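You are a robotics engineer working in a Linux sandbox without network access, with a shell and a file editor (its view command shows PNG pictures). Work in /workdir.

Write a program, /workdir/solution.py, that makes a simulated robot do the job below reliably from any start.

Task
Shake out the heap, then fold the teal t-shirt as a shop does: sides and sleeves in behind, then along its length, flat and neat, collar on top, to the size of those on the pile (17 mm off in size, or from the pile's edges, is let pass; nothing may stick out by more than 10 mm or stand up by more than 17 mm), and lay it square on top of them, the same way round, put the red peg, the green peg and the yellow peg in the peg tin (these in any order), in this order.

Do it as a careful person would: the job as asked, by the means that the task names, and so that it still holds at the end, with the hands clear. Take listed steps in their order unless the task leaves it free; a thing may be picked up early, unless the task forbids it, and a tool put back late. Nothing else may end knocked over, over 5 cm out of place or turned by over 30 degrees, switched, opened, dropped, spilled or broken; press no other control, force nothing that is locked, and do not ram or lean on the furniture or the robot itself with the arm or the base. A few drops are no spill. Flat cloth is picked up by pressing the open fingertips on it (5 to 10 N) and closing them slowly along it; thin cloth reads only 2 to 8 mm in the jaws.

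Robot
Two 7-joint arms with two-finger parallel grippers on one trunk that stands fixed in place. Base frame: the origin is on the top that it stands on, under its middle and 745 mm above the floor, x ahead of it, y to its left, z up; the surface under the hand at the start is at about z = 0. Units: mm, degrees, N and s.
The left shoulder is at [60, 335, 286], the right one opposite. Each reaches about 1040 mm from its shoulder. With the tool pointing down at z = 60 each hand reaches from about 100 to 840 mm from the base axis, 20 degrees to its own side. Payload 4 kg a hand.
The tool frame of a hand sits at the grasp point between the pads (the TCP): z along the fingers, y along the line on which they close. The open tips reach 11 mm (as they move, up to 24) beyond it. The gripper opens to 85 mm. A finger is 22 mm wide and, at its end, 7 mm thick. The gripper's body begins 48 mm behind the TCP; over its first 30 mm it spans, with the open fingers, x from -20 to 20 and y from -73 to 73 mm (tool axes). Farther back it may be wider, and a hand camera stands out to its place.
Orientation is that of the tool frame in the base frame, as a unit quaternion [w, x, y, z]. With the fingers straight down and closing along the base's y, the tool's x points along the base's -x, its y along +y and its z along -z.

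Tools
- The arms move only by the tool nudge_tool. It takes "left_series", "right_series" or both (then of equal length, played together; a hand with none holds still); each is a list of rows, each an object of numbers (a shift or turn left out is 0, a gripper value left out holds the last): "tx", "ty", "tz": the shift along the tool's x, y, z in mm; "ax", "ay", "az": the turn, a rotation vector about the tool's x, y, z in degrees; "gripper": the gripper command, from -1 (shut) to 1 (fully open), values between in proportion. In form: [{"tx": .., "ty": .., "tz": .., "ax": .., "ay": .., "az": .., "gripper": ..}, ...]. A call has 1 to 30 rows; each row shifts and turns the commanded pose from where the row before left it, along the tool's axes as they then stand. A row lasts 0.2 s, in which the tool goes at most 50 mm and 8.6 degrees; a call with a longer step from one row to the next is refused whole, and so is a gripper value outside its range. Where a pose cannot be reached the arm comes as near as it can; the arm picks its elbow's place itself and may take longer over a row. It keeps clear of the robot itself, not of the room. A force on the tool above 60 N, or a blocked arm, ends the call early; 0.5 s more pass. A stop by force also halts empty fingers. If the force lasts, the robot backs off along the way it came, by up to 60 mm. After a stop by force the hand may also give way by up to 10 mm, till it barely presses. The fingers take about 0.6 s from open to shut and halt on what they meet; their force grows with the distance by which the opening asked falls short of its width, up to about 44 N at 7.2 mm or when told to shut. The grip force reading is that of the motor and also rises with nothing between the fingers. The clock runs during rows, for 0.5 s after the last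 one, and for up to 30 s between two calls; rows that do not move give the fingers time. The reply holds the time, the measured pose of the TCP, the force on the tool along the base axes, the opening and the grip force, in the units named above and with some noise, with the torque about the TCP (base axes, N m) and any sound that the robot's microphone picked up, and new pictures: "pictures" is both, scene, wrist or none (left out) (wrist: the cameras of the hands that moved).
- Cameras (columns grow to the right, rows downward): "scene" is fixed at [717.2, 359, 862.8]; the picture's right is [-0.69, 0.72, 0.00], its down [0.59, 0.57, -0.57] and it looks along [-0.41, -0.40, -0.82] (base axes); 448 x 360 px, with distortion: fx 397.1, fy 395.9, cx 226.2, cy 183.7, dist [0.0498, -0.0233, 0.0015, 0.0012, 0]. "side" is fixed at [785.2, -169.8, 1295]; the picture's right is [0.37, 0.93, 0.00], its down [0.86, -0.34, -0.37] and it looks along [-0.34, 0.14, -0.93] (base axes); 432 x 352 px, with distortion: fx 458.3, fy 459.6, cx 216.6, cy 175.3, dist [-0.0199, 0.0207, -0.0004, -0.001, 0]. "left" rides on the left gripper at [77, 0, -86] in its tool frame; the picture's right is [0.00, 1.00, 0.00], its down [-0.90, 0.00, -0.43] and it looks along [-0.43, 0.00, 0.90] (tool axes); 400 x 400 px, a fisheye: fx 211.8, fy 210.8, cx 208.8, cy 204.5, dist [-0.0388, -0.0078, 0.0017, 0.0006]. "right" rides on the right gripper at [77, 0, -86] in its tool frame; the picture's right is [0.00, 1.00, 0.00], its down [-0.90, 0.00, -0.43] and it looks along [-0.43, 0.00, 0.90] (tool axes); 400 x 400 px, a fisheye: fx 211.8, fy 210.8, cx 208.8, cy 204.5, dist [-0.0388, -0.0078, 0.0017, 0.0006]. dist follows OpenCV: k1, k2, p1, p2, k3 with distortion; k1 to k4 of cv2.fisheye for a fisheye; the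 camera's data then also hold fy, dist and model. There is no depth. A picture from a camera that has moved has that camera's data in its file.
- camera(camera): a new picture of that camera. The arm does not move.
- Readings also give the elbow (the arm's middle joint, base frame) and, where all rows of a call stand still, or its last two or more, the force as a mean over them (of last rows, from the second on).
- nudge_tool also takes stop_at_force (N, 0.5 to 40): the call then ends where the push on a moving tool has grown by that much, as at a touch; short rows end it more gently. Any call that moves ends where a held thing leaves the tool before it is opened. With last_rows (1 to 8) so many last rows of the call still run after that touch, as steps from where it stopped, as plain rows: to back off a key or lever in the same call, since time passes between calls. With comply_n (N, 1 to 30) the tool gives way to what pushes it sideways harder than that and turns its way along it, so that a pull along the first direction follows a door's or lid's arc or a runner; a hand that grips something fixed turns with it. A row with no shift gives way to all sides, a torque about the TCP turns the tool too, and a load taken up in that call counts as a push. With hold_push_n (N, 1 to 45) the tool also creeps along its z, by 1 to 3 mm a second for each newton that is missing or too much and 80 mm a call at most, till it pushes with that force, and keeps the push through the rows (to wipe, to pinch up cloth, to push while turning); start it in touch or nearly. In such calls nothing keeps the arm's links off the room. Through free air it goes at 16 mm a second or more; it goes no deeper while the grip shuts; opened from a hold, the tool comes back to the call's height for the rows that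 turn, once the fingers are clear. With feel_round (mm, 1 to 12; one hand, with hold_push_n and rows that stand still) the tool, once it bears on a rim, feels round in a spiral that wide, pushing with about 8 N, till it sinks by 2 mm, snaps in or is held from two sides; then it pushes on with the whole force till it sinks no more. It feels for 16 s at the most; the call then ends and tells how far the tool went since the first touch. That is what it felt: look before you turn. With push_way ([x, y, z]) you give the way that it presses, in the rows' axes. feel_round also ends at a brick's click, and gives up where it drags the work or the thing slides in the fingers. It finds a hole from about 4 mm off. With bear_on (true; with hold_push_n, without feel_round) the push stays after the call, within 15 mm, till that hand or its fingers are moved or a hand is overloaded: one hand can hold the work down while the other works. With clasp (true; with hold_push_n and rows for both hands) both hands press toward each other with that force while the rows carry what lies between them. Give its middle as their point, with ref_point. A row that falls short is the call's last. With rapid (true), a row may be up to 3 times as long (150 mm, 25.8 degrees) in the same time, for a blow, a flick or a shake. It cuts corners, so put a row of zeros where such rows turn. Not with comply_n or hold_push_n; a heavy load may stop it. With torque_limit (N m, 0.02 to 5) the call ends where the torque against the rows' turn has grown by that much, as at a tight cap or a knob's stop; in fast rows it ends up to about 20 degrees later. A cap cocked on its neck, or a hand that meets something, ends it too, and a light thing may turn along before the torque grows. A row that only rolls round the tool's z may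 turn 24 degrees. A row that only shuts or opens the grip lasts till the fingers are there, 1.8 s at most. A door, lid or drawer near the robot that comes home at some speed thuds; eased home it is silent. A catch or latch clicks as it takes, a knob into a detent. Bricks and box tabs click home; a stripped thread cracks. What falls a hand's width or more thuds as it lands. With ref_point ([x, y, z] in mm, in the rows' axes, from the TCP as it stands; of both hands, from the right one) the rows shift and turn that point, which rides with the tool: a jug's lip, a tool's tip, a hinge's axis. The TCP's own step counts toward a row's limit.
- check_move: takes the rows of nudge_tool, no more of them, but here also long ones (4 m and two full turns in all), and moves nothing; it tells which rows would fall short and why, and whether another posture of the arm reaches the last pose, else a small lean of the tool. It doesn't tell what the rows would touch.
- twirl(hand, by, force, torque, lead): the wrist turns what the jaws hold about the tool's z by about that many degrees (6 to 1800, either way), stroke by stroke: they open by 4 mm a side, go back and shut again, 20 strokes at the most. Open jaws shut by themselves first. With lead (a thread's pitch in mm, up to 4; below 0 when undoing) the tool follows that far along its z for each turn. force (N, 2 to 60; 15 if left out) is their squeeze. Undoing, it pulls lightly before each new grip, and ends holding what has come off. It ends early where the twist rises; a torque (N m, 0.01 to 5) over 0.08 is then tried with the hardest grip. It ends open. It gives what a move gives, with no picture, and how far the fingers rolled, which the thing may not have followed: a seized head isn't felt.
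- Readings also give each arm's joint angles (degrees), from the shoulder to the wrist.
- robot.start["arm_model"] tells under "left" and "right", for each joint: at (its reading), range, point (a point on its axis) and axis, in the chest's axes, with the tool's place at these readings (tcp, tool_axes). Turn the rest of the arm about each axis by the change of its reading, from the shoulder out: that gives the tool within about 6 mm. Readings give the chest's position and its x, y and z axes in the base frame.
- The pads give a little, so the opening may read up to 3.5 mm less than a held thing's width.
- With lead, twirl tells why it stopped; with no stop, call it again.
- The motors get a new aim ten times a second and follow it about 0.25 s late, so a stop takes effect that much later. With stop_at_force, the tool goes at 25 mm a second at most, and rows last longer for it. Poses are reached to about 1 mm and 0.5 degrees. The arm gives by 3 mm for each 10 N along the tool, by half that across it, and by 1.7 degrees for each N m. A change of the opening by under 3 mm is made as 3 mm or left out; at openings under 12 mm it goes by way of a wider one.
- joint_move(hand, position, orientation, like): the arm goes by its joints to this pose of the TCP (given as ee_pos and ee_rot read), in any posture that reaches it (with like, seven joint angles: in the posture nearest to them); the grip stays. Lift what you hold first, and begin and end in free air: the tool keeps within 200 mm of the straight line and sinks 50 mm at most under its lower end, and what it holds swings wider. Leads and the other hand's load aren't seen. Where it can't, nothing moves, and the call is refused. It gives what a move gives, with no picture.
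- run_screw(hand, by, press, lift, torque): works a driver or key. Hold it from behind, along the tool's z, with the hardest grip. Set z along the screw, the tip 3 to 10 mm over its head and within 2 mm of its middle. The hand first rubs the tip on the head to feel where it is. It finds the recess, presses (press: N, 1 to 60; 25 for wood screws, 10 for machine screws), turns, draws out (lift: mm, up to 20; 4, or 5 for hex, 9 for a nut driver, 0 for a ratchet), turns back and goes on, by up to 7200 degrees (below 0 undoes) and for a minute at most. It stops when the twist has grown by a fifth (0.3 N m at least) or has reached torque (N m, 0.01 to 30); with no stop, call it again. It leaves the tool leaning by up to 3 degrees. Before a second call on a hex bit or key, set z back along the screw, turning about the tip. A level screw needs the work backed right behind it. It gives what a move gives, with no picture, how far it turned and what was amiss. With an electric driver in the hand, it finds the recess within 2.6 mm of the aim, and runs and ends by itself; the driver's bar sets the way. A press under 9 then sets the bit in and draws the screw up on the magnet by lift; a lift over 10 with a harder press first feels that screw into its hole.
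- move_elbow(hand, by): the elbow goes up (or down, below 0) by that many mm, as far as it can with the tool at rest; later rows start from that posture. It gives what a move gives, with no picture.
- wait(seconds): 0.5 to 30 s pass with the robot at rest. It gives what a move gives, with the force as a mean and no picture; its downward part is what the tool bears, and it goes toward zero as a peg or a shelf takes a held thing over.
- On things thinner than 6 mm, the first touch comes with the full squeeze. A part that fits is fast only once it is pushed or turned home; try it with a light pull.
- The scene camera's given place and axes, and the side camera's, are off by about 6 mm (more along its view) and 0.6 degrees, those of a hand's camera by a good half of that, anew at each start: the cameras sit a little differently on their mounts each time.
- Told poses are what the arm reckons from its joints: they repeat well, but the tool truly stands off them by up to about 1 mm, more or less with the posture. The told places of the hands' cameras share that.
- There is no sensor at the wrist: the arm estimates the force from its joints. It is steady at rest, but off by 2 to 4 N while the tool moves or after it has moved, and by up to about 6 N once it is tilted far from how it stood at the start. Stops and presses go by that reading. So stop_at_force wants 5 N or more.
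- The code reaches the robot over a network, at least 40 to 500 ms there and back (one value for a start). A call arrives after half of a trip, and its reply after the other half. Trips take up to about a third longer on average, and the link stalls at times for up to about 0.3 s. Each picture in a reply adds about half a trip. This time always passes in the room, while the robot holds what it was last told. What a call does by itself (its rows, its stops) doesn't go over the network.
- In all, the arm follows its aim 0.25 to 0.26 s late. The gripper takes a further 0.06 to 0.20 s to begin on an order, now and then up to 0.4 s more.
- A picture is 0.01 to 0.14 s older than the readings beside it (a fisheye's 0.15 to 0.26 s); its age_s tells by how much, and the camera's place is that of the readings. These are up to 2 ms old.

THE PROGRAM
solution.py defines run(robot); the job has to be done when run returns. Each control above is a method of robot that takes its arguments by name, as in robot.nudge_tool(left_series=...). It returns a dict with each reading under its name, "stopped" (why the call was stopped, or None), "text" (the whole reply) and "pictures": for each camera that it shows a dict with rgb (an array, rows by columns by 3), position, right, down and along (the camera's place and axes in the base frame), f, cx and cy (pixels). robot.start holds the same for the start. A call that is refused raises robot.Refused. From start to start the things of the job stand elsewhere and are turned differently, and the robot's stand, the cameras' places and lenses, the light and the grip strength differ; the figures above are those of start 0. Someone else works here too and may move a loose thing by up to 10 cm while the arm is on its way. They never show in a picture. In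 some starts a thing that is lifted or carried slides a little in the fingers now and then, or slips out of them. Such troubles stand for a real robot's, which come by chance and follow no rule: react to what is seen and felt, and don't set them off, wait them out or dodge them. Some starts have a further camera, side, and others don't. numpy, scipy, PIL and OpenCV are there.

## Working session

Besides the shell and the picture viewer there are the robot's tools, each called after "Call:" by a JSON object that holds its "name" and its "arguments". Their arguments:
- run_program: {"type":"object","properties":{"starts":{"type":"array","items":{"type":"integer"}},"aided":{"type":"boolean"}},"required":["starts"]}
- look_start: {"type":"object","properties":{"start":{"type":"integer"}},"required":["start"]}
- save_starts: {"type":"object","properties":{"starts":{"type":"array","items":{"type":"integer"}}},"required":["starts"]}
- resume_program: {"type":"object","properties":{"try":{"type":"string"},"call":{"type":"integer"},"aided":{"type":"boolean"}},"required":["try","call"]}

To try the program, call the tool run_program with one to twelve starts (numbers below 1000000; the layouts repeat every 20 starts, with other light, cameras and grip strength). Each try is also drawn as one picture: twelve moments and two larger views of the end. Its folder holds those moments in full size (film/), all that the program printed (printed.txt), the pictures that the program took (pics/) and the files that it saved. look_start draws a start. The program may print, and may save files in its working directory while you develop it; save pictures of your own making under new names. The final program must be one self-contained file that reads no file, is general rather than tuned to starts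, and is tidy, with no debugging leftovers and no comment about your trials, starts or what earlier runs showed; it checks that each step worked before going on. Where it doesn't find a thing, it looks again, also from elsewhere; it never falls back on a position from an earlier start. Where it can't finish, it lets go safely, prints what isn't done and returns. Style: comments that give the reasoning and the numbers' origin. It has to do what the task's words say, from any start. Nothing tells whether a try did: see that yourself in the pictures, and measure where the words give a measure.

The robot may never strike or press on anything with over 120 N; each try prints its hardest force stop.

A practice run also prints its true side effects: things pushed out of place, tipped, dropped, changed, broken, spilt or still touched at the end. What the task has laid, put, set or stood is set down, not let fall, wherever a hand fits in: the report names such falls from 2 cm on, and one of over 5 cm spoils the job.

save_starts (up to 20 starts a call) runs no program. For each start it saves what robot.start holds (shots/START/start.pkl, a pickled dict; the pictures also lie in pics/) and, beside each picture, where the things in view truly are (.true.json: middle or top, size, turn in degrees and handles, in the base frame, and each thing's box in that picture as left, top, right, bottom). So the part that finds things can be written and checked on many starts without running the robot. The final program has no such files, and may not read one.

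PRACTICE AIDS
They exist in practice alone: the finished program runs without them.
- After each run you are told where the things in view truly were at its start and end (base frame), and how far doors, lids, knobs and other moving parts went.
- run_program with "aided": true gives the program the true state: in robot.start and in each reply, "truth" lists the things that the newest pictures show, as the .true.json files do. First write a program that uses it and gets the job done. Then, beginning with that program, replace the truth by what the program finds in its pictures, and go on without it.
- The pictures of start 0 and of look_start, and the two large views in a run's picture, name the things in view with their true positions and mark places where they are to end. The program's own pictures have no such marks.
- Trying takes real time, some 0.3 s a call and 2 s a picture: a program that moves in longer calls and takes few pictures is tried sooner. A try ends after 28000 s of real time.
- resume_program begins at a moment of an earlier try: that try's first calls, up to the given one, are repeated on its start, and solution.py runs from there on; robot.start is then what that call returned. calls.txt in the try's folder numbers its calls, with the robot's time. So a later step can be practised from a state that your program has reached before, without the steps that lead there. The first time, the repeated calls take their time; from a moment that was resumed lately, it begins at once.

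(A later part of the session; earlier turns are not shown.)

```bash
cd /workdir; cat src/c_vision.py src/d_table.py
```

```text
# ------------------------------------------------------------------ vision

CELL = 2.0                       # mm a cell of the table map, about one pixel of a top view
MAP_X = np.arange(40, 800, CELL)
MAP_Y = np.arange(-760, 760, CELL)
MAP = np.stack(np.meshgrid(MAP_X, MAP_Y, indexing='ij'), -1)

# Hue range (degrees), least saturation and least value (of 255), once the colour cast is
# taken out. They reach from the thing's look in full light to its look in shade.
COLOURS = {
    'teal': (152, 208, 45, 18),
    'pink': (300, 347, 70, 40),
    'orange': (12, 27, 135, 70),
    'blue': (210, 245, 90, 35),
    'red': (347, 372, 110, 45),
    'green': (95, 151, 70, 35),
    'yellow': (36, 62, 135, 80),
    'print': (43, 75, 90, 90),
}


def project(picture, points):
    """Pixels of base-frame points; far outside the picture where unseen."""
    d = np.asarray(points, float) - picture['position']
    x, y, z = d @ picture['right'], d @ picture['down'], d @ picture['along']
    k = picture.get('dist', np.zeros(5))
    if picture.get('model') == 'fisheye':
        r = np.hypot(x, y) + 1e-9
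        t = np.arctan2(r, z)
        gain = t * np.polyval([k[3], k[2], k[1], k[0], 1], t * t) / r
        a, b, seen = x * gain, y * gain, t < 1.1
    else:
        seen = z > np.hypot(x, y)
        x, y = x / np.where(seen, z, 1e9), y / np.where(seen, z, 1e9)
        r2 = x * x + y * y
        gain = np.polyval([k[4], k[1], k[0], 1], r2)
        a = x * gain + 2 * k[2] * x * y + k[3] * (r2 + 2 * x * x)
        b = y * gain + k[2] * (r2 + 2 * y * y) + 2 * k[3] * x * y
    uv = np.stack([picture['f'] * a + picture['cx'],
                   picture.get('fy', picture['f']) * b + picture['cy']], -1)
    return np.where(seen[..., None], uv, -99.0)


def at_height(xy, z):
    xy = np.asarray(xy, float)
    return np.concatenate([xy, np.full(xy.shape[:-1] + (1,), float(z))], -1)


def balanced(picture):
    """The picture with its colour cast taken out, judged by the table's wood,
    whose red, green and blue stand about as 100 : 83 : 66."""
    rgb = picture['rgb']
    h, s, v = hsv(rgb)
    wood = (h > 15) & (h < 64) & (s > 35) & (s < 135) & (v > 80) & (v < 250)
    if wood.sum() < 2000:
        return picture
    gain = np.array([100, 83, 66]) / np.median(rgb[wood], axis=0)
    gain = np.clip(gain / gain.mean(), 0.85, 1.15)
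    return dict(picture, rgb=np.clip(rgb * gain, 0, 255).astype(np.uint8))


def corrected(picture, rotation, error):
    """A hand camera's picture with its place put right. error is by how much it
    displaces things 480 mm away (tool axes); the told errors of place and of
    axes weigh about the same there, so half is laid to each."""
    half = rotation.apply(error) / 2
    tilt = Rotation.from_rotvec(np.cross(half, rotation.apply([0, 0, 1])) / 480)
    axes = {name: tilt.apply(np.array(picture[name], float)) for name in ('right', 'down', 'along')}
    return dict(picture, position=picture['position'] - half, **axes)


def flatten(picture, z, grid=MAP):
    """The picture laid on the plane at height z, and where that is valid.

    A hand camera's own open fingers cover its picture from 0.15 rad below the
    axis on, save a gap of 0.28 rad to either side.
    """
    uv = project(picture, at_height(grid, z)).astype(np.float32)
    u, v = uv[..., 0], uv[..., 1]
    rows, columns = picture['rgb'].shape[:2]
    valid = (u > 1) & (v > 1) & (u < columns - 2) & (v < rows - 2)
    if picture.get('model') == 'fisheye':
        below = (v - picture['cy']) / picture['f']
        aside = abs(u - picture['cx']) / picture['f']
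        valid &= (below < 0.15) | ((aside < 0.26) & (below < 0.55))
    return cv2.remap(picture['rgb'], u, v, cv2.INTER_LINEAR), valid


def hsv(rgb):
    h, s, v = cv2.split(cv2.cvtColor(rgb, cv2.COLOR_RGB2HSV_FULL).astype(np.float32))
    return h * (360 / 256), s, v


def coloured(rgb, name):
    low, high, saturation, value = COLOURS[name]
    h, s, v = hsv(rgb)
    return ((h - low) % 360 <= high - low) & (s >= saturation) & (v >= value)


def wooden(rgb):
    h, s, v = hsv(rgb)
    return (h > 20) & (h < 64) & (s > 48) & (s < 138) & (v > 60)


def tray(rgb):
    """The orange tray has under 0.71 as much green as red, the wood over 0.75.
    Its floor may glare, so the hull of each patch of over 20 cm2 is taken."""
    cells = (abs(hsv(rgb)[0] - 20) < 13) & (rgb[..., 1] < 0.71 * rgb[..., 0])
    cells = morph(cells, cv2.MORPH_OPEN, 4).astype(np.uint8)
    contours, _ = cv2.findContours(cells, cv2.RETR_EXTERNAL, cv2.CHAIN_APPROX_SIMPLE)
    hulls = np.zeros(cells.shape, np.uint8)
    for contour in contours:
        if cv2.contourArea(contour) * CELL ** 2 > 2000:
            cv2.fillConvexPoly(hulls, cv2.convexHull(contour), 1)
    return hulls > 0


def disc(radius):
    n = 2 * int(round(radius / CELL)) + 1
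    return cv2.getStructuringElement(cv2.MORPH_ELLIPSE, (n, n))


def morph(mask, operation, radius):
    return cv2.morphologyEx(mask.astype(np.uint8), operation, disc(radius)) > 0


def largest(mask):
    labels, count = ndimage.label(mask)
    if not count:
        return mask
    return labels == 1 + np.argmax(np.bincount(labels.ravel())[1:])


def outline(mask, grid=MAP):
    contours, _ = cv2.findContours(mask.astype(np.uint8), cv2.RETR_EXTERNAL, cv2.CHAIN_APPROX_NONE)
    c = max(contours, key=len)[:, 0]
    return grid[c[:, 1], c[:, 0]]


def signed_depth(mask):
    """How far each cell lies inside the mask (mm); below zero outside it."""
    inside, outside = (cv2.distanceTransform(m.astype(np.uint8), cv2.DIST_L2, 5) for m in (mask, ~mask))
    return (CELL * np.clip(np.where(mask, inside - 0.5, 0.5 - outside), -999, 999)).astype(np.float32)


def sample(field, xy):
    xy = np.asarray(xy, float)
    index = [(xy[..., 0] - MAP_X[0]) / CELL, (xy[..., 1] - MAP_Y[0]) / CELL]
    return ndimage.map_coordinates(field.astype(np.float32, copy=False), np.reshape(index, (2, -1)),
                                   output=float, order=1, mode='nearest').reshape(xy.shape[:-1])


def agreed(views, test):
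    """Cells that pass the test in every view that shows them. What stands up
    is thrown a different way by each camera, so this keeps its footprint."""
    passed = np.logical_and.reduce([test(rgb) | ~valid for rgb, valid in views])
    return passed & np.logical_or.reduce([valid for _, valid in views])


def tealness(rgb):
    """Share of cloth in a cell, up to scale: 0 lies midway between the wood's
    and the cloth's colour, so a blurred edge is cut at its middle."""
    r, g, b = cv2.split(rgb.astype(np.float32))
    return ((g + b) / 2 - r) / (r + g + b + 30)


def displacement(first, second):
    """By how much things lie shifted in the second of two pictures from one place."""
    (a, a_valid), (b, b_valid) = (flatten(picture, 20) for picture in (first, second))
    a, b = (cv2.GaussianBlur(tealness(rgb), (0, 0), 2.5) for rgb in (a, b))
    near = np.linalg.norm(MAP - first['position'][:2], axis=-1) < 300
    # Only the edges of coloured things tell a shift; the third unknown is a change of cast.
    cells = morph(a_valid & b_valid & near, cv2.MORPH_ERODE, 30) & (np.hypot(*np.gradient(a)) > 0.004)
    if cells.sum() < 200:
        return np.zeros(2)
    return optimize.least_squares(lambda q: sample(b, MAP[cells] + q[:2]) - a[cells] + q[2] / 100,
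                                  np.zeros(3), loss='soft_l1', f_scale=0.02).x[:2]


def relief(pictures, mask, floor):
    """Points (x, y, z) of a folded shirt's top, 10 mm in from its rim: at each place the
    plane, in steps of 1 mm, on which the grain of the cloth agrees best between the
    pictures. A broad patch finds the plane roughly, which rules out chance matches."""
    steps = np.arange(-150, 150.0)
    grid = MAP[mask].mean(0) + np.stack(np.meshgrid(steps, steps, indexing='ij'), -1)
    depth = sample(signed_depth(mask), grid)
    levels = np.arange(floor - 10, floor + 65)
    broad, fine = [], []
    for z in levels:
        grains = []
        for picture in pictures:
            rgb, valid = flatten(picture, z, grid)
            light = np.log(rgb.astype(np.float32).sum(-1) + 20)
            grain = cv2.GaussianBlur(light, (0, 0), 0.9) - cv2.GaussianBlur(light, (0, 0), 4)
            grains.append((valid & (depth > 6)) * grain / np.sqrt(cv2.GaussianBlur(grain ** 2, (0, 0), 4) + 1e-5))
        score = sum(a * b for a, b in itertools.combinations(grains, 2))
        broad.append(cv2.GaussianBlur(score, (0, 0), 13))
        fine.append(cv2.GaussianBlur(score, (0, 0), 5))
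    rough = ndimage.median_filter(levels[ndimage.gaussian_filter1d(broad, 2, axis=0).argmax(0)], 15)
    fine = np.where(abs(levels[:, None, None] - rough) < 9, ndimage.gaussian_filter1d(fine, 1, axis=0), -np.inf)
    return np.dstack([grid, ndimage.median_filter(levels[fine.argmax(0)], 11)])[depth > 10]


class Shirt:
    """What a set of top views shows of the teal shirt, whose outline lies at about
    height z. It is cut from its background at a level of tealness."""

    def __init__(self, pictures, z=4.0, level=-0.02):
        self.views = [flatten(p, z) for p in pictures]
        # The hue finds the cloth; the level then places its edge, up to 5 mm farther out.
        core = agreed(self.views, lambda rgb: coloured(rgb, 'teal'))
        core = largest(morph(core, cv2.MORPH_OPEN, 3))
        near = morph(core, cv2.MORPH_DILATE, 5)
        mask = core | (near & agreed(self.views, lambda rgb: tealness(rgb) > level))
        # The print on the chest is yellow, and may lie on the rim of a fold.
        hull = morph(mask, cv2.MORPH_CLOSE, 50)
        yellow = [(coloured(rgb, 'print') | coloured(rgb, 'yellow')) & valid & hull for rgb, valid in self.views]
        self.print = morph(np.logical_or.reduce(yellow), cv2.MORPH_OPEN, 3)
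        # Its disc is 44 mm across, and so not to be mistaken for a peg.
        self.chest_up = any(morph(cells, cv2.MORPH_OPEN, 10).any() for cells in yellow)
        mask |= hull & morph(self.print, cv2.MORPH_DILATE, 22)
        self.mask = ndimage.binary_fill_holes(largest(morph(mask, cv2.MORPH_CLOSE, 3)))
        self.area = self.mask.sum() * CELL ** 2
        self.depth = signed_depth(self.mask)
        if self.area:
            self.rim = outline(self.mask)
            self.middle = MAP[self.mask].mean(0)

    def outward(self, xy, radius=30.0):
        """The way out of the cloth at a point of its rim."""
        close = self.mask & (np.linalg.norm(MAP - xy, axis=-1) < radius)
        return unit(xy - MAP[close].mean(0)) if close.any() else unit(xy - self.middle)

    def tips(self):
        """Corners of the outline, each with the share of cloth round it
        (0.5 on a straight edge, 0.25 at a right angle)."""
        kernel = disc(28).astype(np.float32)
        share = sample(cv2.filter2D(self.mask.astype(np.float32), -1, kernel / kernel.sum()), self.rim)
        share = ndimage.gaussian_filter1d(share, 1.5, mode='wrap')
        best = (share == ndimage.minimum_filter1d(share, 25, mode='wrap')) & (share < 0.46)
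        return [(self.rim[i], share[i]) for i in np.flatnonzero(best)]

    def edge(self, start, direction, reach=330.0):
        """How far from start the cloth last ends along a direction."""
        steps = np.arange(0, reach)
        depth = sample(self.depth, start + steps[:, None] * direction)
        inside = np.flatnonzero(depth > 0)
        return steps[inside[-1]] + min(depth[inside[-1]], 1.0) if len(inside) else 0.0

    def hem(self, expected=None):
        """The best fit of the body's lower end, a U of the hem and 150 mm of each
        side: its frame, its width and the mean miss in mm."""
        across = np.linspace(-0.46, 0.46, 15)
        up = np.linspace(15, 150, 10)

        def misses(q):
            frame = Frame(q[:2], q[2])
            rim = frame.at(np.r_[0 * across, up, up], q[3] * np.r_[across, 0 * up + 0.5, 0 * up - 0.5])
            # Nothing lies beside a hem's corners, as the sleeves do beside a fold across the chest.
            beside = frame.at(up[:4], np.array([[1], [-1]]) * (q[3] / 2 + 30))
            return np.r_[sample(self.depth, rim), np.maximum(0, sample(self.depth, beside).ravel() + 15),
                         0.5 * (q[3] - np.clip(q[3], WIDTH - 25, WIDTH + 8))]

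        # A first guess for every heading, from the outline's lower end and the sides above it.
        guesses = []
        for heading in np.arange(0, 360, 6.0):
            u, v = turned(self.rim, -heading).T
            sides = v[(u > u.min() + 25) & (u < u.min() + 130)]
            if len(sides):
                origin = turned([np.percentile(u, 6), (sides.min() + sides.max()) / 2], heading)
                guesses.append(np.r_[origin, heading, WIDTH - 10])
        if expected:
            guesses = [np.r_[expected.origin, expected.heading, WIDTH - 10]]
        guesses.sort(key=lambda q: abs(misses(q)).mean())
        fits = [optimize.least_squares(misses, q, loss='soft_l1', f_scale=4, max_nfev=25).x for q in guesses[:4]]
        best = min(fits, key=lambda q: abs(misses(q)).mean())
        return Frame(best[:2], wrap(best[2])), best[3], abs(misses(best)).sum() / 36

    def spread_out(self, hem):
        """The best fit of the whole open shirt, sleeves aside, starting from its
        hem. Gives a frame whose u runs from the hem's middle to the neck's, and
        the worst faults in mm."""
        # Points on the hem, on the sides below the armpits, on the shoulders and in the 17 mm notch of the neck.
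        across = np.linspace(-0.44, 0.44, 9)
        up = np.linspace(20, 215, 9)
        out = np.array([62, 78, 94, 110, 126])
        notch = np.array([-45, -25, 0, 25, 45])

        def misses(q):
            frame, (width, length, tilt, lopsided) = Frame(q[:2], q[2]), q[3:]
            top = np.r_[out, -out, notch]
            drop = np.r_[SLOPE * (out - NECK), SLOPE * (out - NECK), 17 * (1 - (notch / NECK) ** 2)]
            u = np.r_[tilt * across, up, up, length - drop + lopsided * top / WIDTH]
            v = np.r_[width * across, 0 * up + width / 2, 0 * up - width / 2, top]
            return sample(self.depth, frame.at(u, v))

        fit = optimize.least_squares(misses, np.r_[hem.origin, hem.heading, WIDTH, LENGTH, 0, 0],
                                     loss='soft_l1', f_scale=4, max_nfev=40)
        width, length, tilt, lopsided = fit.x[3:]
        faults = {'narrow': WIDTH - width, 'short': LENGTH - length, 'skew': max(abs(tilt), abs(lopsided)),
                  'ragged': np.sort(abs(fit.fun))[-4:].mean(), 'creased': 100 * self.creases()}
        return Frame(fit.x[:2], wrap(fit.x[2])), faults

    def tucked(self, frame):
        """By how much the shorter sleeve fails to reach out, being doubled over."""
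        v = frame.local(self.rim)[:, 1]
        return SLEEVE - min(v.max(), -v.min())

    def creases(self):
        """The share of the cloth, 14 mm in from its rim, on which the shading
        changes sharply: by over 1.1 % a millimetre."""
        inner = (self.depth > 14) & ~morph(self.print, cv2.MORPH_DILATE, 26)
        shares = []
        for rgb, valid in self.views:
            light = np.log(cv2.GaussianBlur(rgb[..., 1:].astype(np.float32).sum(-1), (0, 0), 1.8) + 10)
            steep = np.hypot(*np.gradient(light)) / CELL > 0.011
            if (inner & valid).any():
                shares.append(steep[inner & valid].mean())
        return float(np.mean(shares)) if shares else 1.0


def package(mask, heading=None):
    """Frame, greatest length and greatest width of a folded shirt. Its long sides give
    the heading; the collar's end is the one whose corners are cut by the shoulders."""
    if mask.sum() * CELL ** 2 < 20000:
        raise Trouble('less than half of a folded shirt is in view')
    rim = outline(mask)
    known = heading is not None
    if not known:
        box = cv2.boxPoints(cv2.minAreaRect(rim.astype(np.float32)))
        heading = bearing(max(box[1] - box[0], box[2] - box[1], key=np.linalg.norm))
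    for _ in range(2):
        u, v = turned(rim, -heading).T
        flank = abs(u - (u.min() + u.max()) / 2) < 0.36 * np.ptp(u)
        lines = [np.polyfit(u[flank & side], v[flank & side], 1) for side in (v > v.mean(), v < v.mean())]
        heading += np.degrees(np.arctan(np.mean(lines, 0)[0]))
    local = turned(rim, -heading)
    frame = Frame(turned((local.min(0) + local.max(0)) / 2, heading), heading)
    if not known and frame.local(MAP[mask]).mean(0)[0] < 0:
        frame.heading += 180
    frame.heading = wrap(frame.heading)
    return (frame, *(np.ptp(local, axis=0) + CELL / 2))


def sides(mask, frame, length, width):
    """How far out from a frame's origin a folded shirt reaches: all along its left side,
    its right side and its fold, rounded corners left out, and at the collar's points."""
    u, v = frame.local(outline(mask)).T
    found = [np.array([out[abs(along - at) < 6].max(initial=0) for at in np.linspace(-0.34, 0.34, 18) * span]
                      + [out.max()]) for along, out, span in ((u, v, length), (u, -v, length), (v, u, width))]
    return found + [np.array([-u.min()])]


class Table:
    """Where the top is bare, and where things stand up from it."""

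    def __init__(self):
        self.bare = np.zeros(MAP.shape[:2], bool)
        self.tall = np.zeros(MAP.shape[:2], bool)
        self.known = np.zeros(MAP.shape[:2], bool)

    def update(self, pictures, shirt):
        """What the shirt hides stays as it was last seen; at first it is bare."""
        views = [flatten(p, 0) for p in pictures]
        seen = np.logical_or.reduce([valid for _, valid in views])
        bare = np.logical_or.reduce([wooden(rgb) & valid for rgb, valid in views])
        hidden = morph(shirt.mask | np.logical_or.reduce(
            [coloured(rgb, 'teal') & valid for rgb, valid in views]), cv2.MORPH_DILATE, 10)
        # The tray's rim, the pile and the tin, each laid on the plane of its top.
        tall = agreed([flatten(p, 60) for p in pictures], tray)
        for name, z in (('pink', 50), ('blue', 44)):
            tops = agreed([flatten(p, z) for p in pictures], lambda rgb: coloured(rgb, name))
            tall |= ndimage.binary_fill_holes(morph(tops, cv2.MORPH_OPEN, 8))
        for name in PEGS:
            peg = np.logical_or.reduce([coloured(rgb, name) & valid for rgb, valid in views])
            bare &= ~morph(morph(peg, cv2.MORPH_OPEN, 2), cv2.MORPH_DILATE, 4)
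        self.bare = np.where(hidden, self.bare | ~self.known, np.where(seen, bare & ~tall, self.bare))
        self.tall = np.where(seen & ~hidden, tall, self.tall)
        self.known |= seen
        free = largest(morph(morph(self.bare, cv2.MORPH_CLOSE, 2), cv2.MORPH_OPEN, 10))
        self.room = signed_depth(free)
        self.headroom = -signed_depth(self.tall)

    def walled(self, spot):
        """By how many mm the knuckles lack room beside tall things. At the height
        of the tray's rim they stand 26 mm beyond the jaws' opening."""
        knuckles = Frame(spot.xy, spot.outward).at(np.array([[-1], [1]]) * (spot.opening / 2 + 26), [-20, 20])
        return max(0, 4 - sample(self.headroom, knuckles).min())

    def cramped(self, spot):
        """By how many mm a pinch lacks room, for its knuckles or for its fingertips
        (7 by 22 mm) on the bare top. 4 mm are allowed for the map's error."""
        tips = Frame(spot.xy, spot.outward).at(np.array([[-1], [1]]) * (spot.opening / 2 + 7), [-11, 11])
        return max(self.walled(spot), 4 - sample(self.room, tips).min())

    def lane(self):
        """The frame at the hem's middle in which the open shirt has most room,
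        collar away from the robot and as well within both arms' reach as may be."""
        # The open shirt's outline, widened where the hands pinch it.
        u = np.array([-40, 0, 25, 90, 160, 230, 260, 310, 370, LENGTH])
        v = np.array([140, 160, 180, 160, 160, 160, 195, 205, 165, NECK])
        rim = np.c_[np.tile(u, 3), np.r_[v, -v, 0 * v]]
        origins = np.stack(np.meshgrid(np.arange(200, 291, 5.0), np.arange(-300, 301, 3.0)), -1).reshape(-1, 2)
        options = []
        for heading in np.arange(-15, 16, 3.0):
            points = origins[:, None] + turned(rim, heading)
            # 26 mm of bare top all round leave room for a finger; the knuckles want 16 more beside tall things.
            room = np.minimum(sample(self.room, points), sample(self.headroom, points) - 16)
            cost = ((np.maximum(0, 26 - room) ** 2).sum(1) + 0.5 * heading ** 2
                    + 0.04 * (290 - origins[:, 0]) ** 2 + 0.006 * origins[:, 1] ** 2)
            options.append((cost.min(), heading, origins[np.argmin(cost)]))
        _, heading, origin = min(options, key=lambda option: option[0])
        return Frame(origin, heading)
```

```bash
cd /workdir; cat src/f_open.py; cat dev/post.py dev/close.py dev/chain.py
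```

```text
# -------------------------------------------------------- opening the shirt

HOIST = 170.0        # how far up the lane the shirt is shaken
HIGH = 475.0         # and how high: clear of the table, by any two corners
HOLD = 125.0         # how far out the shoulders are held
PASSES = 20          # shakes at most, in one attempt

# The most that an open shirt may be amiss: in mm, and the percentage of it that is creased.
FLAT = {'narrow': 14, 'short': 14, 'skew': 25, 'ragged': 11, 'creased': 9}


class Opener(Hands):
    """Brings the shirt from any lie to open, face down, collar away."""

    def open_shirt(self):
        """Lift, shake and lay down till the shirt lies flat; gives its frame.
        Each pass frees the end that hangs, and keeps the folds of the end that it holds."""
        ends = None          # where the hands last let go; after a pass by two tips, the newer one first
        swap = None          # the hem's frame, if it was laid down for the hands to change places
        tried = []           # corners that gave no hold
        history = []
        for count in range(PASSES):
            shirt = self.find_shirt()
            hem, width, miss = shirt.hem(swap)
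            frame, faults = shirt.spread_out(hem)
            # An outline that misses the hem's shape by under 7 mm, or 14 where one is expected, is the hem.
            whole = miss < 7 and faults['short'] < 70
            ready = whole and not shirt.chest_up and self.in_lane(frame)
            # A small fault that many passes have not cured is let pass.
            flat = ready and all(faults[name] < limit * (1 + 0.15 * max(0, count - 7)) for name, limit in FLAT.items())
            shoulders = ready and self.shoulder_spots(frame)
            # A doubled sleeve adds two layers to the fold; it can drop free when the shirt hangs by its shoulders.
            if flat and (shirt.tucked(frame) < 15 or 'shoulders' in history or not shoulders):
                return frame
            try:
                spots = [self.corner_spot(hem, width, side) for side in (1, -1)]
                if self.table.tall[shirt.mask].mean() > 0.25:
                    history.append('fetch')
                    ends = swap = None
                    self.fetch()
                elif shoulders and (flat or history[-1:] == ['hem']):
                    history.append('shoulders')
                    ends, swap = self.shoulder_pass(shoulders), None
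                elif all(spots) and width > 265 and miss < (14 if swap else 6.5) and history[-4:] != ['hem'] * 4:
                    history.append('hem')
                    crossed = shirt.chest_up if whole else None
                    if swap:
                        crossed = np.linalg.norm(spots[0].xy - ends[0]) < np.linalg.norm(spots[1].xy - ends[0])
                    ends, swap = self.hem_pass(hem, spots, crossed)
                else:
                    history.append('tips')
                    spots = self.tip_spots(ends, tried) if len(tried) < 8 else {}
                    tried += [spot.xy for spot in spots.values()]
                    ends, swap, tried = self.tip_pass(spots, ends) if spots else self.fetch(), None, []
            except Trouble as trouble:
                print('Trying again:', trouble)
                if not isinstance(trouble, Missed):
                    ends = swap = None
                self.abandon()
        raise Trouble('the shirt would not lie open')

    def find_shirt(self):
        """Over the lane, then to both sides of it. Even in a tight heap it covers 150 cm2."""
        for y in (None, 280, -280):
            self.look(y)
            if self.shirt.area > 15000:
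                # The things round the lane may have been moved.
                self.lane = self.table.lane()
                return self.shirt
        raise Trouble('the teal shirt was not found')

    def in_lane(self, frame):
        """Near its place, the shoulders on the table, and room for a hand at each side."""
        ends = self.lane.local(frame.at([0, LENGTH], 0))
        return (abs(ends[:, 1]).max() < 50 and abs(ends[0, 0]) < 60
                and sample(self.table.room, frame.at(LENGTH - 25, [-72, 72])).min() > 4
                and all(self.table.cramped(Spot(frame.at(50, side * (WIDTH / 2 - 33)), frame.heading + 90)) < 2
                        for side in (1, -1)))

    def fetch(self):
        """Bring the shirt to the lane with one hand, when it lies on other things or
        offers no two corners. It is taken well inside its rim, at whatever height it is felt."""
        arms, shirt = self.arms, self.shirt
        inner = MAP[shirt.depth > min(32, shirt.depth.max() - 3)]
        hand = HANDS[int(shirt.middle[1] < 0)]
        cost = (np.linalg.norm(inner - self.lane.at(0, 0), axis=1)
                + 5 * strain(hand, np.array([pose(xy, 60) for xy in inner])))
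        spot = Spot(inner[cost.argmin()], 90)
        self.park(OTHER[hand])
        p = spot.poses(hand)[1][0]
        arms.move({hand: [(shifted(p, dz=200), spot.opening), shifted(p, dz=110)]})
        spot.floor += max(0, arms.touch_down(hand, p[2])[2] - p[2] - 1)
        p = self.pinch({hand: spot}, pinned=0)[hand]
        arms.move({hand: [shifted(p, dz=60), tip_pose(hand, spot.xy, 480, p[3])]}, step=30)
        self.abandon()

    def corner_spot(self, hem, width, side):
        """Across the hem, 14 mm in from the side seam, so that both layers come."""
        u, v = hem.local(self.shirt.rim).T
        near = np.hypot(u, v - side * width / 2) < 90
        corner = np.argmax(np.where(near, side * v - u, -999))
        for inward in range(14, 45, 6) if near.any() else ():
            start = hem.at(u[corner] + 60, v[corner] - side * inward)
            edge = self.shirt.edge(start, -way(hem.heading), 90)
            spot = Spot(start - (edge - 10) * way(hem.heading), hem.heading + 180, freedom=30)
            if not self.table.cramped(spot):
                return spot
        return None

    def hem_pass(self, hem, spots, wanted):
        """Lift by the hem, shake, and lay down again towards the robot.

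        The face on top stays on top if the left hand has the hem's left corner,
        and is turned under if the hands are crossed over. Where the wrong face
        would come up, the hem is laid down a quarter turn on instead, so that
        the hands can change places.
        """
        options = []
        for crossed in (False, True):
            held = dict(zip(HANDS, spots[::-1] if crossed else spots))
            then = wrap(self.lane.heading - hem.heading + 180 * crossed)
            wrong = wanted is not None and crossed != wanted
            options.append((pinch_poses(held, then)[0] + 8 * max(0, abs(then) - 110) + 150 * wrong, held, then, wrong))
        _, held, then, wrong = min(options, key=lambda option: option[0])
        # Under 2.3 mm the jaws have only one of the hem's two layers.
        grips = self.pinch(held, then, pinned=0.5, least=2.3)
        headings = {hand: grips[hand][3] + then for hand in HANDS}
        half = WIDTH / 2 - 15
        self.hoist(grips, half - 4, headings)
        picture = self.shake(half - 4, headings)
        if wrong or (wanted is None and self.print_shows(picture)):
            return self.lay_across(half, headings)
        # The shoulders come down beyond their place, so that they are dragged flat; the wipe drags 30 mm more.
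        self.carry([self.pair(LENGTH + 65, 0, 410, half, headings, lean=15), self.pair(120, 0, 40, half, headings),
                    self.pair(45, 0, 9, half, headings), self.pair(45, 0, 6, half - 2, headings)])
        return self.let_lie(-way(self.lane.heading)), None

    def print_shows(self, picture):
        """Whether the print is seen on the far face of the hanging shirt, which would come up."""
        v, z = np.meshgrid(np.arange(-130, 130, CELL), np.arange(70, 330, CELL))
        uv = project(picture, np.dstack([self.lane.at(HOIST, v), z])).astype(np.float32)
        rgb = cv2.remap(picture['rgb'], uv[..., 0], uv[..., 1], cv2.INTER_LINEAR)
        within = ndimage.binary_fill_holes(morph(coloured(rgb, 'teal'), cv2.MORPH_CLOSE, 8))
        return (coloured(rgb, 'print') & within).sum() * CELL ** 2 > 400

    def shoulder_spots(self, frame):
        spots = {}
        for hand in HANDS:
            start = frame.at(300, SIDE[hand] * HOLD)
            edge = self.shirt.edge(start, way(frame.heading), 150)
            spots[hand] = Spot(start + (edge - 10) * way(frame.heading), frame.heading, freedom=15)
        return None if any(self.table.cramped(spot) for spot in spots.values()) else spots

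    def shoulder_pass(self, spots):
        grips = self.pinch(spots, pinned=0.5)
        headings = {hand: grips[hand][3] for hand in HANDS}
        half = np.linalg.norm(spots['left'].xy - spots['right'].xy) / 2
        self.hoist(grips, half - 3, headings)
        self.shake(half - 3, headings)
        return self.lay_away(half, headings, 365, wipe=True)

    def tip_spots(self, ends, tried):
        """Two sharp corners far apart. After a lay that showed no hem, they are the corner
        that hung lowest and the newer of the two that were held: what hangs lowest is a
        true corner of the shirt, so that both soon are."""
        shirt = self.shirt
        found = []
        # Failing corners, any place on the rim will do, rated a little worse than a straight edge.
        places = shirt.tips() + [(xy, 0.62) for xy in shirt.rim[::20]]
        for xy, share in places:
            outward = shirt.outward(xy)
            for bite in (14, 24):
                spot = Spot(xy - bite * outward, bearing(outward), freedom=15)
                if not self.table.cramped(spot):
                    again = sum(np.linalg.norm(spot.xy - old) < 12 for old in tried)
                    reach = {hand: spot.poses(hand)[0][0] for hand in HANDS}
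                    found.append((spot, 400 * share + bite + 40 * again, reach))
                    break
        options = []
        for left, left_cost, left_reach in found:
            for right, right_cost, right_reach in found:
                span = left.xy - right.xy
                distance, aslant = np.linalg.norm(span), abs(wrap(bearing(span) - 90))
                # Hands in file need more room than hands abreast.
                if distance < 150 + max(0, aslant - 45) or aslant > 100:
                    continue
                cost = (left_cost + right_cost + 0.7 * (left_reach['left'] + right_reach['right'])
                        - min(distance, 330) + 0.2 * aslant)
                if ends is not None:
                    # One far from the line that was held, the other on it and near the newer end.
                    off = abs(Frame(ends[0], bearing(ends[1] - ends[0])).local([left.xy, right.xy])[:, 1])
                    kept = np.linalg.norm([left.xy, right.xy] - ends[0], axis=1).min()
                    cost += -1.3 * min(off.max(), 170) + 0.5 * off.min() + 0.7 * min(kept, 250)
                options.append((cost, {'left': left, 'right': right}))
        for _, spots in sorted(options, key=lambda option: option[0])[:12]:
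            poses = pinch_poses(spots)[1]
            half = np.linalg.norm(spots['left'].xy - spots['right'].xy) / 2
            path = approach(poses) + [self.pair(HOIST, 0, HIGH, half, dict.fromkeys(HANDS, self.lane.heading), lean=15)]
            if gaps(*(p[None] for p in poses.values())) > 20 and self.arms.reaches(together(path)):
                return spots
        return {}

    def tip_pass(self, spots, before):
        """Lift by two corners, draw them apart till the cloth is taut, shake, lay down."""
        grips = self.pinch(spots, pinned=0.3)
        half = np.linalg.norm(grips['left'][:2] - grips['right'][:2]) / 2
        headings = dict.fromkeys(HANDS, self.lane.heading)
        self.hoist(grips, half, headings)

        def pull():
            return (self.arms.force('right') - self.arms.force('left'))[:2] @ way(self.lane.heading + 90) / 2

        # No two points of the shirt lie more than 540 mm apart; it stretches by 3 mm a newton.
        while pull() < 4 and half < 265:
            half += 25 if half < 190 else 15
            self.carry([self.pair(HOIST, 0, HIGH, half, headings, lean=15)], loaded=True)
            self.check_grip()
        # Slack again, else the shake would pluck it from the fingers.
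        half -= 6 + np.clip(1.6 * (pull() - 2.5), 0, 20)
        self.shake(half, headings)
        # A wide span is from sleeve to sleeve, and the hem hangs 340 mm below it.
        ends = self.lay_away(half, headings, 340 if half > 175 else 420)
        moved = [min(np.linalg.norm(spots[hand].xy - end) for end in before or ends) for hand in HANDS]
        return ends if moved[0] > moved[1] else ends[::-1]

    def hoist(self, grips, half, headings):
        self.carry([{hand: shifted(p, dz=45) for hand, p in grips.items()},
                    self.pair(HOIST, 0, HIGH, half, headings, lean=15)])
        self.check_grip()

    def shake(self, half, headings):
        self.carry([self.pair(HOIST, 0, HIGH + dz, half, headings, lean=15) for dz in (0, -80, 20, -80, 20, 0)],
                   step=140, rapid=True, pictures='scene')
        self.check_grip()
        return balanced(self.arms.read['pictures']['scene'])

    def lay_away(self, half, headings, hanging, wipe=False):
        """Up the lane. The lower edge comes down at a flat angle, which keeps it
        from curling; nearer than x = 185 the cloth would swing against the trunk."""
        first, last = max(-80, 185 - self.lane.origin[0]), min(hanging + 20, LENGTH - 55)
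        # The hands draw together at the end if they would come down on something.
        spans = np.arange(half, 60, -5)
        room = sample(self.table.room, self.lane.at(np.array([[[last]], [[last - 70]]]), np.array([[1], [-1]]) * spans))
        fits = spans[room.min((0, 1)) > 28]
        narrow = fits[0] if len(fits) else min(half, 130)
        self.carry([self.pair(first, 0, hanging + 25, half, headings, lean=15),
                    self.pair(first + 190, 0, hanging - 100, half, headings, lean=8),
                    self.pair(last - 120, 0, 110, half, headings),
                    self.pair(last - 35, 0, 30, narrow, headings), self.pair(last, 0, 7, narrow - 2, headings)])
        return self.let_lie(way(self.lane.heading) if wipe else None)

    def across(self, half, headings, turn):
        """The way to lay the hem along the lane, on the side nearer to both arms.
        The arms pass each other only low down, so the turn is ended there."""
        side = -1 if self.lane.at(HOIST, 0)[1] > 0 else 1
        stations = ((-60, 440, 0.4), (-120, 240, 0.9), (80, 35, 1.0), (105, 7, 1.0))
        return side, [self.pair(165, side * v, z, half, {hand: headings[hand] + share * turn for hand in HANDS},
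                                share * turn) for v, z, share in stations]

    def lay_across(self, half, headings):
        for turn in (-90, 90) if self.lane.at(HOIST, 0)[1] > 0 else (90, -90):
            side, path = self.across(half, headings, turn)
            if self.arms.reaches(together(path)):
                break
        self.carry(path)
        ends = self.let_lie(side * way(self.lane.heading + 90), 22)
        return ends, Frame(np.mean(ends, 0), self.lane.heading - 90 * side)

    def let_lie(self, outward, wipe=45):
        ends = [self.arms.position(hand)[:2] for hand in HANDS]
        self.release(wipe=None if outward is None else wipe * outward)
        return ends
"""post.py run starts: re-measure every four-view group of a clean run; ortho + height map"""
import sys,json,glob,os
sys.path[:0]=['/workdir/dev']
from lays import *
from fake import Fake
src=open('/workdir/src/c_vision.py').read(); a=src.index('def relief('); b=src.index('class Shirt')
exec(src[a:b].replace('def relief','def relief2').replace('return np.dstack([grid, ndimage.median_filter(levels[fine.argmax(0)], 11)])[depth > 10]','return ndimage.median_filter(levels[fine.argmax(0)], 11),depth>10,grid'))
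def pic(f):
    j=json.load(open(f[:-4]+'.json')); p={k:(np.array(v) if isinstance(v,list) else v) for k,v in j.items()}; p['rgb']=cv2.imread(f)[...,::-1].copy(); return balanced(p)
num=lambda f:int(f.split('/')[-1].split('_')[0])
def groups(d):
    fs=sorted(glob.glob(d+'/pics/*_right.png'),key=num); out=[]; cur=[]
    for f in fs:
        z=json.load(open(f[:-4]+'.json'))['position'][2]
        if not(262<z<375) or os.path.exists(f.replace('right','left')): cur=[]
        else: cur.append(f)
        if len(cur)==4: out.append(cur); cur=[]
    return out
if __name__=='__main__':
    ims=[]; mode=sys.argv[3] if len(sys.argv)>3 else 'all'
    for s in sys.argv[2].split(','):
        d=f'/workdir/runs/{sys.argv[1]}_start{s}'; J=Job(Fake(7)); T={int(l.split()[0]):l.split()[1] for l in open(d+'/calls.txt') if l[0].isdigit()}
        G=groups(d)
        for i,g in enumerate(G):
            P=[pic(f) for f in g]; J.views_round=lambda xy:P
            m=top_shirt(P,PILE_TOP); teal=Shirt(P,63,0.07)
            if m is not None and m.sum()*4>30000:
                J.look=lambda y:setattr(J,'pictures',P); J.find_pile(); print(s,num(g[0]),T.get(num(g[0])),'pile',J.pile.origin.round(),round(J.pile.heading,1),round(J.length),round(J.width),J.top); continue
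            if mode=='last' and i<len(G)-1: continue
            try: F=J.inspect()
            except Trouble as t: print(s,num(g[0]),t); continue
            sh=J.shirt; fr,l,w=package(sh.mask,J.pile.heading); u,v=J.pile.local(sh.rim).T
            print(s,num(g[0]),T.get(num(g[0])),{k:round(float(x)) for k,x in F.items()},f'{l:.0f}x{w:.0f} turn {fr.heading-J.pile.heading:.1f} u {u.min():.0f}..{u.max():.0f} v {v.min():.0f}..{v.max():.0f} max {np.percentile(J.surface[:,2],99.5)-J.top+51:.0f}',flush=True)
            U,Vv=np.meshgrid(np.linspace(150,-150,300),np.linspace(150,-150,300),indexing='ij'); gr=J.pile.at(U,Vv)
            im=np.mean([flatten(p,J.top+20,gr)[0] for p in P],0); im=np.clip(im*150/np.median(im[100:200,100:200,1]),0,255).astype(np.uint8)[...,::-1].copy()
            cv2.rectangle(im,(int(150-J.width/2),int(150-J.length/2)),(int(150+J.width/2),int(150+J.length/2)),(0,0,255),1)
            cv2.putText(im,f'{s} #{num(g[0])}',(3,15),0,0.5,(0,0,0),2); ims.append(im)
            q=J.pile.local(J.surface); hm=np.full((300,300),np.nan); ix=np.clip(np.round(149.5-q).astype(int),0,299); hm[ix[:,0],ix[:,1]]=J.surface[:,2]-J.top+51
            h8=cv2.dilate(np.nan_to_num(np.clip((hm-55)*255/35,1,255)).astype(np.uint8),np.ones((2,2))); c=cv2.applyColorMap(h8,cv2.COLORMAP_JET); c[h8==0]=40; ims.append(c)
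    cv2.imwrite('/workdir/view/a.png',grid(ims,8,240,240))
"""close.py run starts: last four views, each quarter from its own camera, contrast raised"""
import sys
sys.path[:0]=['/workdir/dev']
from post import *
ims=[]
for s in sys.argv[2].split(','):
    d=f'/workdir/runs/{sys.argv[1]}_start{s}'; J=Job(Fake(7)); G=groups(d); n=0
    for g in G[::-1]:
        P=[pic(f) for f in g]; m=top_shirt(P,PILE_TOP)
        if m is not None and m.sum()*4>30000:
            J.views_round=lambda xy:P; J.look=lambda y:setattr(J,'pictures',P); J.find_pile(); break
        n+=1
    P=[pic(f) for f in G[-1]]; W=460
    U,Vv=np.meshgrid(np.linspace(135,-135,W),np.linspace(135,-135,W),indexing='ij'); gr=J.pile.at(U,Vv)
    w=np.array([np.exp(-np.linalg.norm(gr-p['position'][:2],axis=-1)/4) for p in P]); w/=w.sum(0)
    im=sum(flatten(p,J.top+18,gr)[0]*x[...,None] for p,x in zip(P,w)); g=np.median(im[150:300,100:360,1])
    im=np.clip((im-g*0.45)*150/(g*0.55),0,255).astype(np.uint8)[...,::-1].copy(); k=W/270
    cv2.rectangle(im,(int(W/2-k*J.width/2),int(W/2-k*J.length/2)),(int(W/2+k*J.width/2),int(W/2+k*J.length/2)),(0,0,255),1)
    cv2.line(im,(10,30),(10+int(10*k),30),(0,0,0),3); cv2.putText(im,f'{s} inspections {n}',(3,15),0,0.5,(0,0,0),2); ims.append(im)
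cv2.imwrite('/workdir/view/a.png',grid(ims,4,W,W))
"""chain.py run starts: strip, package in the lane (mirrored as it will lie), first lay"""
import sys
sys.path[:0]=['/workdir/dev']
from post import *
def quarter(P,gr,z,k=4):
    w=np.array([np.exp(-np.linalg.norm(gr-p['position'][:2],axis=-1)/k) for p in P])+1e-300; w/=w.sum(0)
    return sum(flatten(p,z,gr)[0]*x[...,None] for p,x in zip(P,w))
def show(im,t):
    m=coloured(im.astype(np.uint8),'teal'); g=np.median(im[...,1][m]); im=np.clip((im-g*0.45)*150/(g*0.55),0,255).astype(np.uint8)[...,::-1].copy()
    cv2.putText(im,t,(3,15),0,0.5,(0,0,255),1); return im
def lays(d):
    """(strip pictures, package pictures, pile group, first lay group) of each attempt"""
    G=groups(d); L=sorted([f for f in glob.glob(d+'/pics/*_left.png') if os.path.exists(f.replace('left','right'))],key=num); out=[]
    pk=[(lambda m:m is not None and m.sum()*4>30000)(top_shirt([pic(f) for f in g],PILE_TOP)) for g in G]
    for i in range(1,len(G)-1):
        if pk[i] and not pk[i+1]:
            before=[f for f in L if num(f)<num(G[i][0])]; after=[f for f in L if num(G[i][0])<num(f)<num(G[i+1][0])]
            two=lambda f:[pic(f),pic(f.replace('left','right'))]
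            out.append((two(before[-2]),two(after[-1]),[pic(f) for f in G[i]],[pic(f) for f in G[i+1]],num(G[i+1][0])))
    return out
if __name__=='__main__':
    ims=[]; W=312
    for s in sys.argv[2].split(','):
        for S,K,PK,LY,n in lays(f'/workdir/runs/{sys.argv[1]}_start{s}')[-1:]:
            J=Job(Fake(7)); J.views_round=lambda xy:PK; J.look=lambda y:setattr(J,'pictures',PK); J.find_pile()
            sh=Shirt(S,8); fr,l,w=package(sh.mask,0)
            U,V=np.meshgrid(np.linspace(-230,230,W),np.linspace(130,-130,W),indexing='ij'); im=show(quarter(S,fr.at(U,V),8),f'{s} strip')
            for v in (-93,93): cv2.line(im,(int(W/2+v*W/260),0),(int(W/2+v*W/260),W),(0,0,255))
            ims.append(im); sh=Shirt(K,15); fr,l,w=package(sh.mask,fr.heading)
            U,V=np.meshgrid(np.linspace(-130,130,W),np.linspace(130,-130,W),indexing='ij')
            for im in (show(quarter(K,fr.at(U,V),15),'lane'),show(quarter(LY,J.pile.at(-U,V),J.top+18),f'laid #{n}')):
                for v in (-93,93): cv2.line(im,(int(W/2+v*W/260),0),(int(W/2+v*W/260),W),(0,0,255))
                ims.append(im)
    cv2.imwrite('/workdir/view/a.png',grid(ims,6,W,W))
```

```bash
cd /workdir; python3 dev/close.py 015 1011,1018,1007,1014,1005,1012,1013,1016; cp view/a.png view/b.png; cat runs/015_start1011/printed.txt | tail -30
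```

```text
Folding anew: the shirt on the pile is amiss: size 28 mm, edges 19 mm, sticks out 10 mm, stands up 21 mm
The shirt lies on the pile: size 12 mm, edges 11 mm, sticks out 5 mm, stands up 11 mm
The shirt lies on the pile: size 11 mm, edges 11 mm, sticks out 4 mm, stands up 11 mm
```

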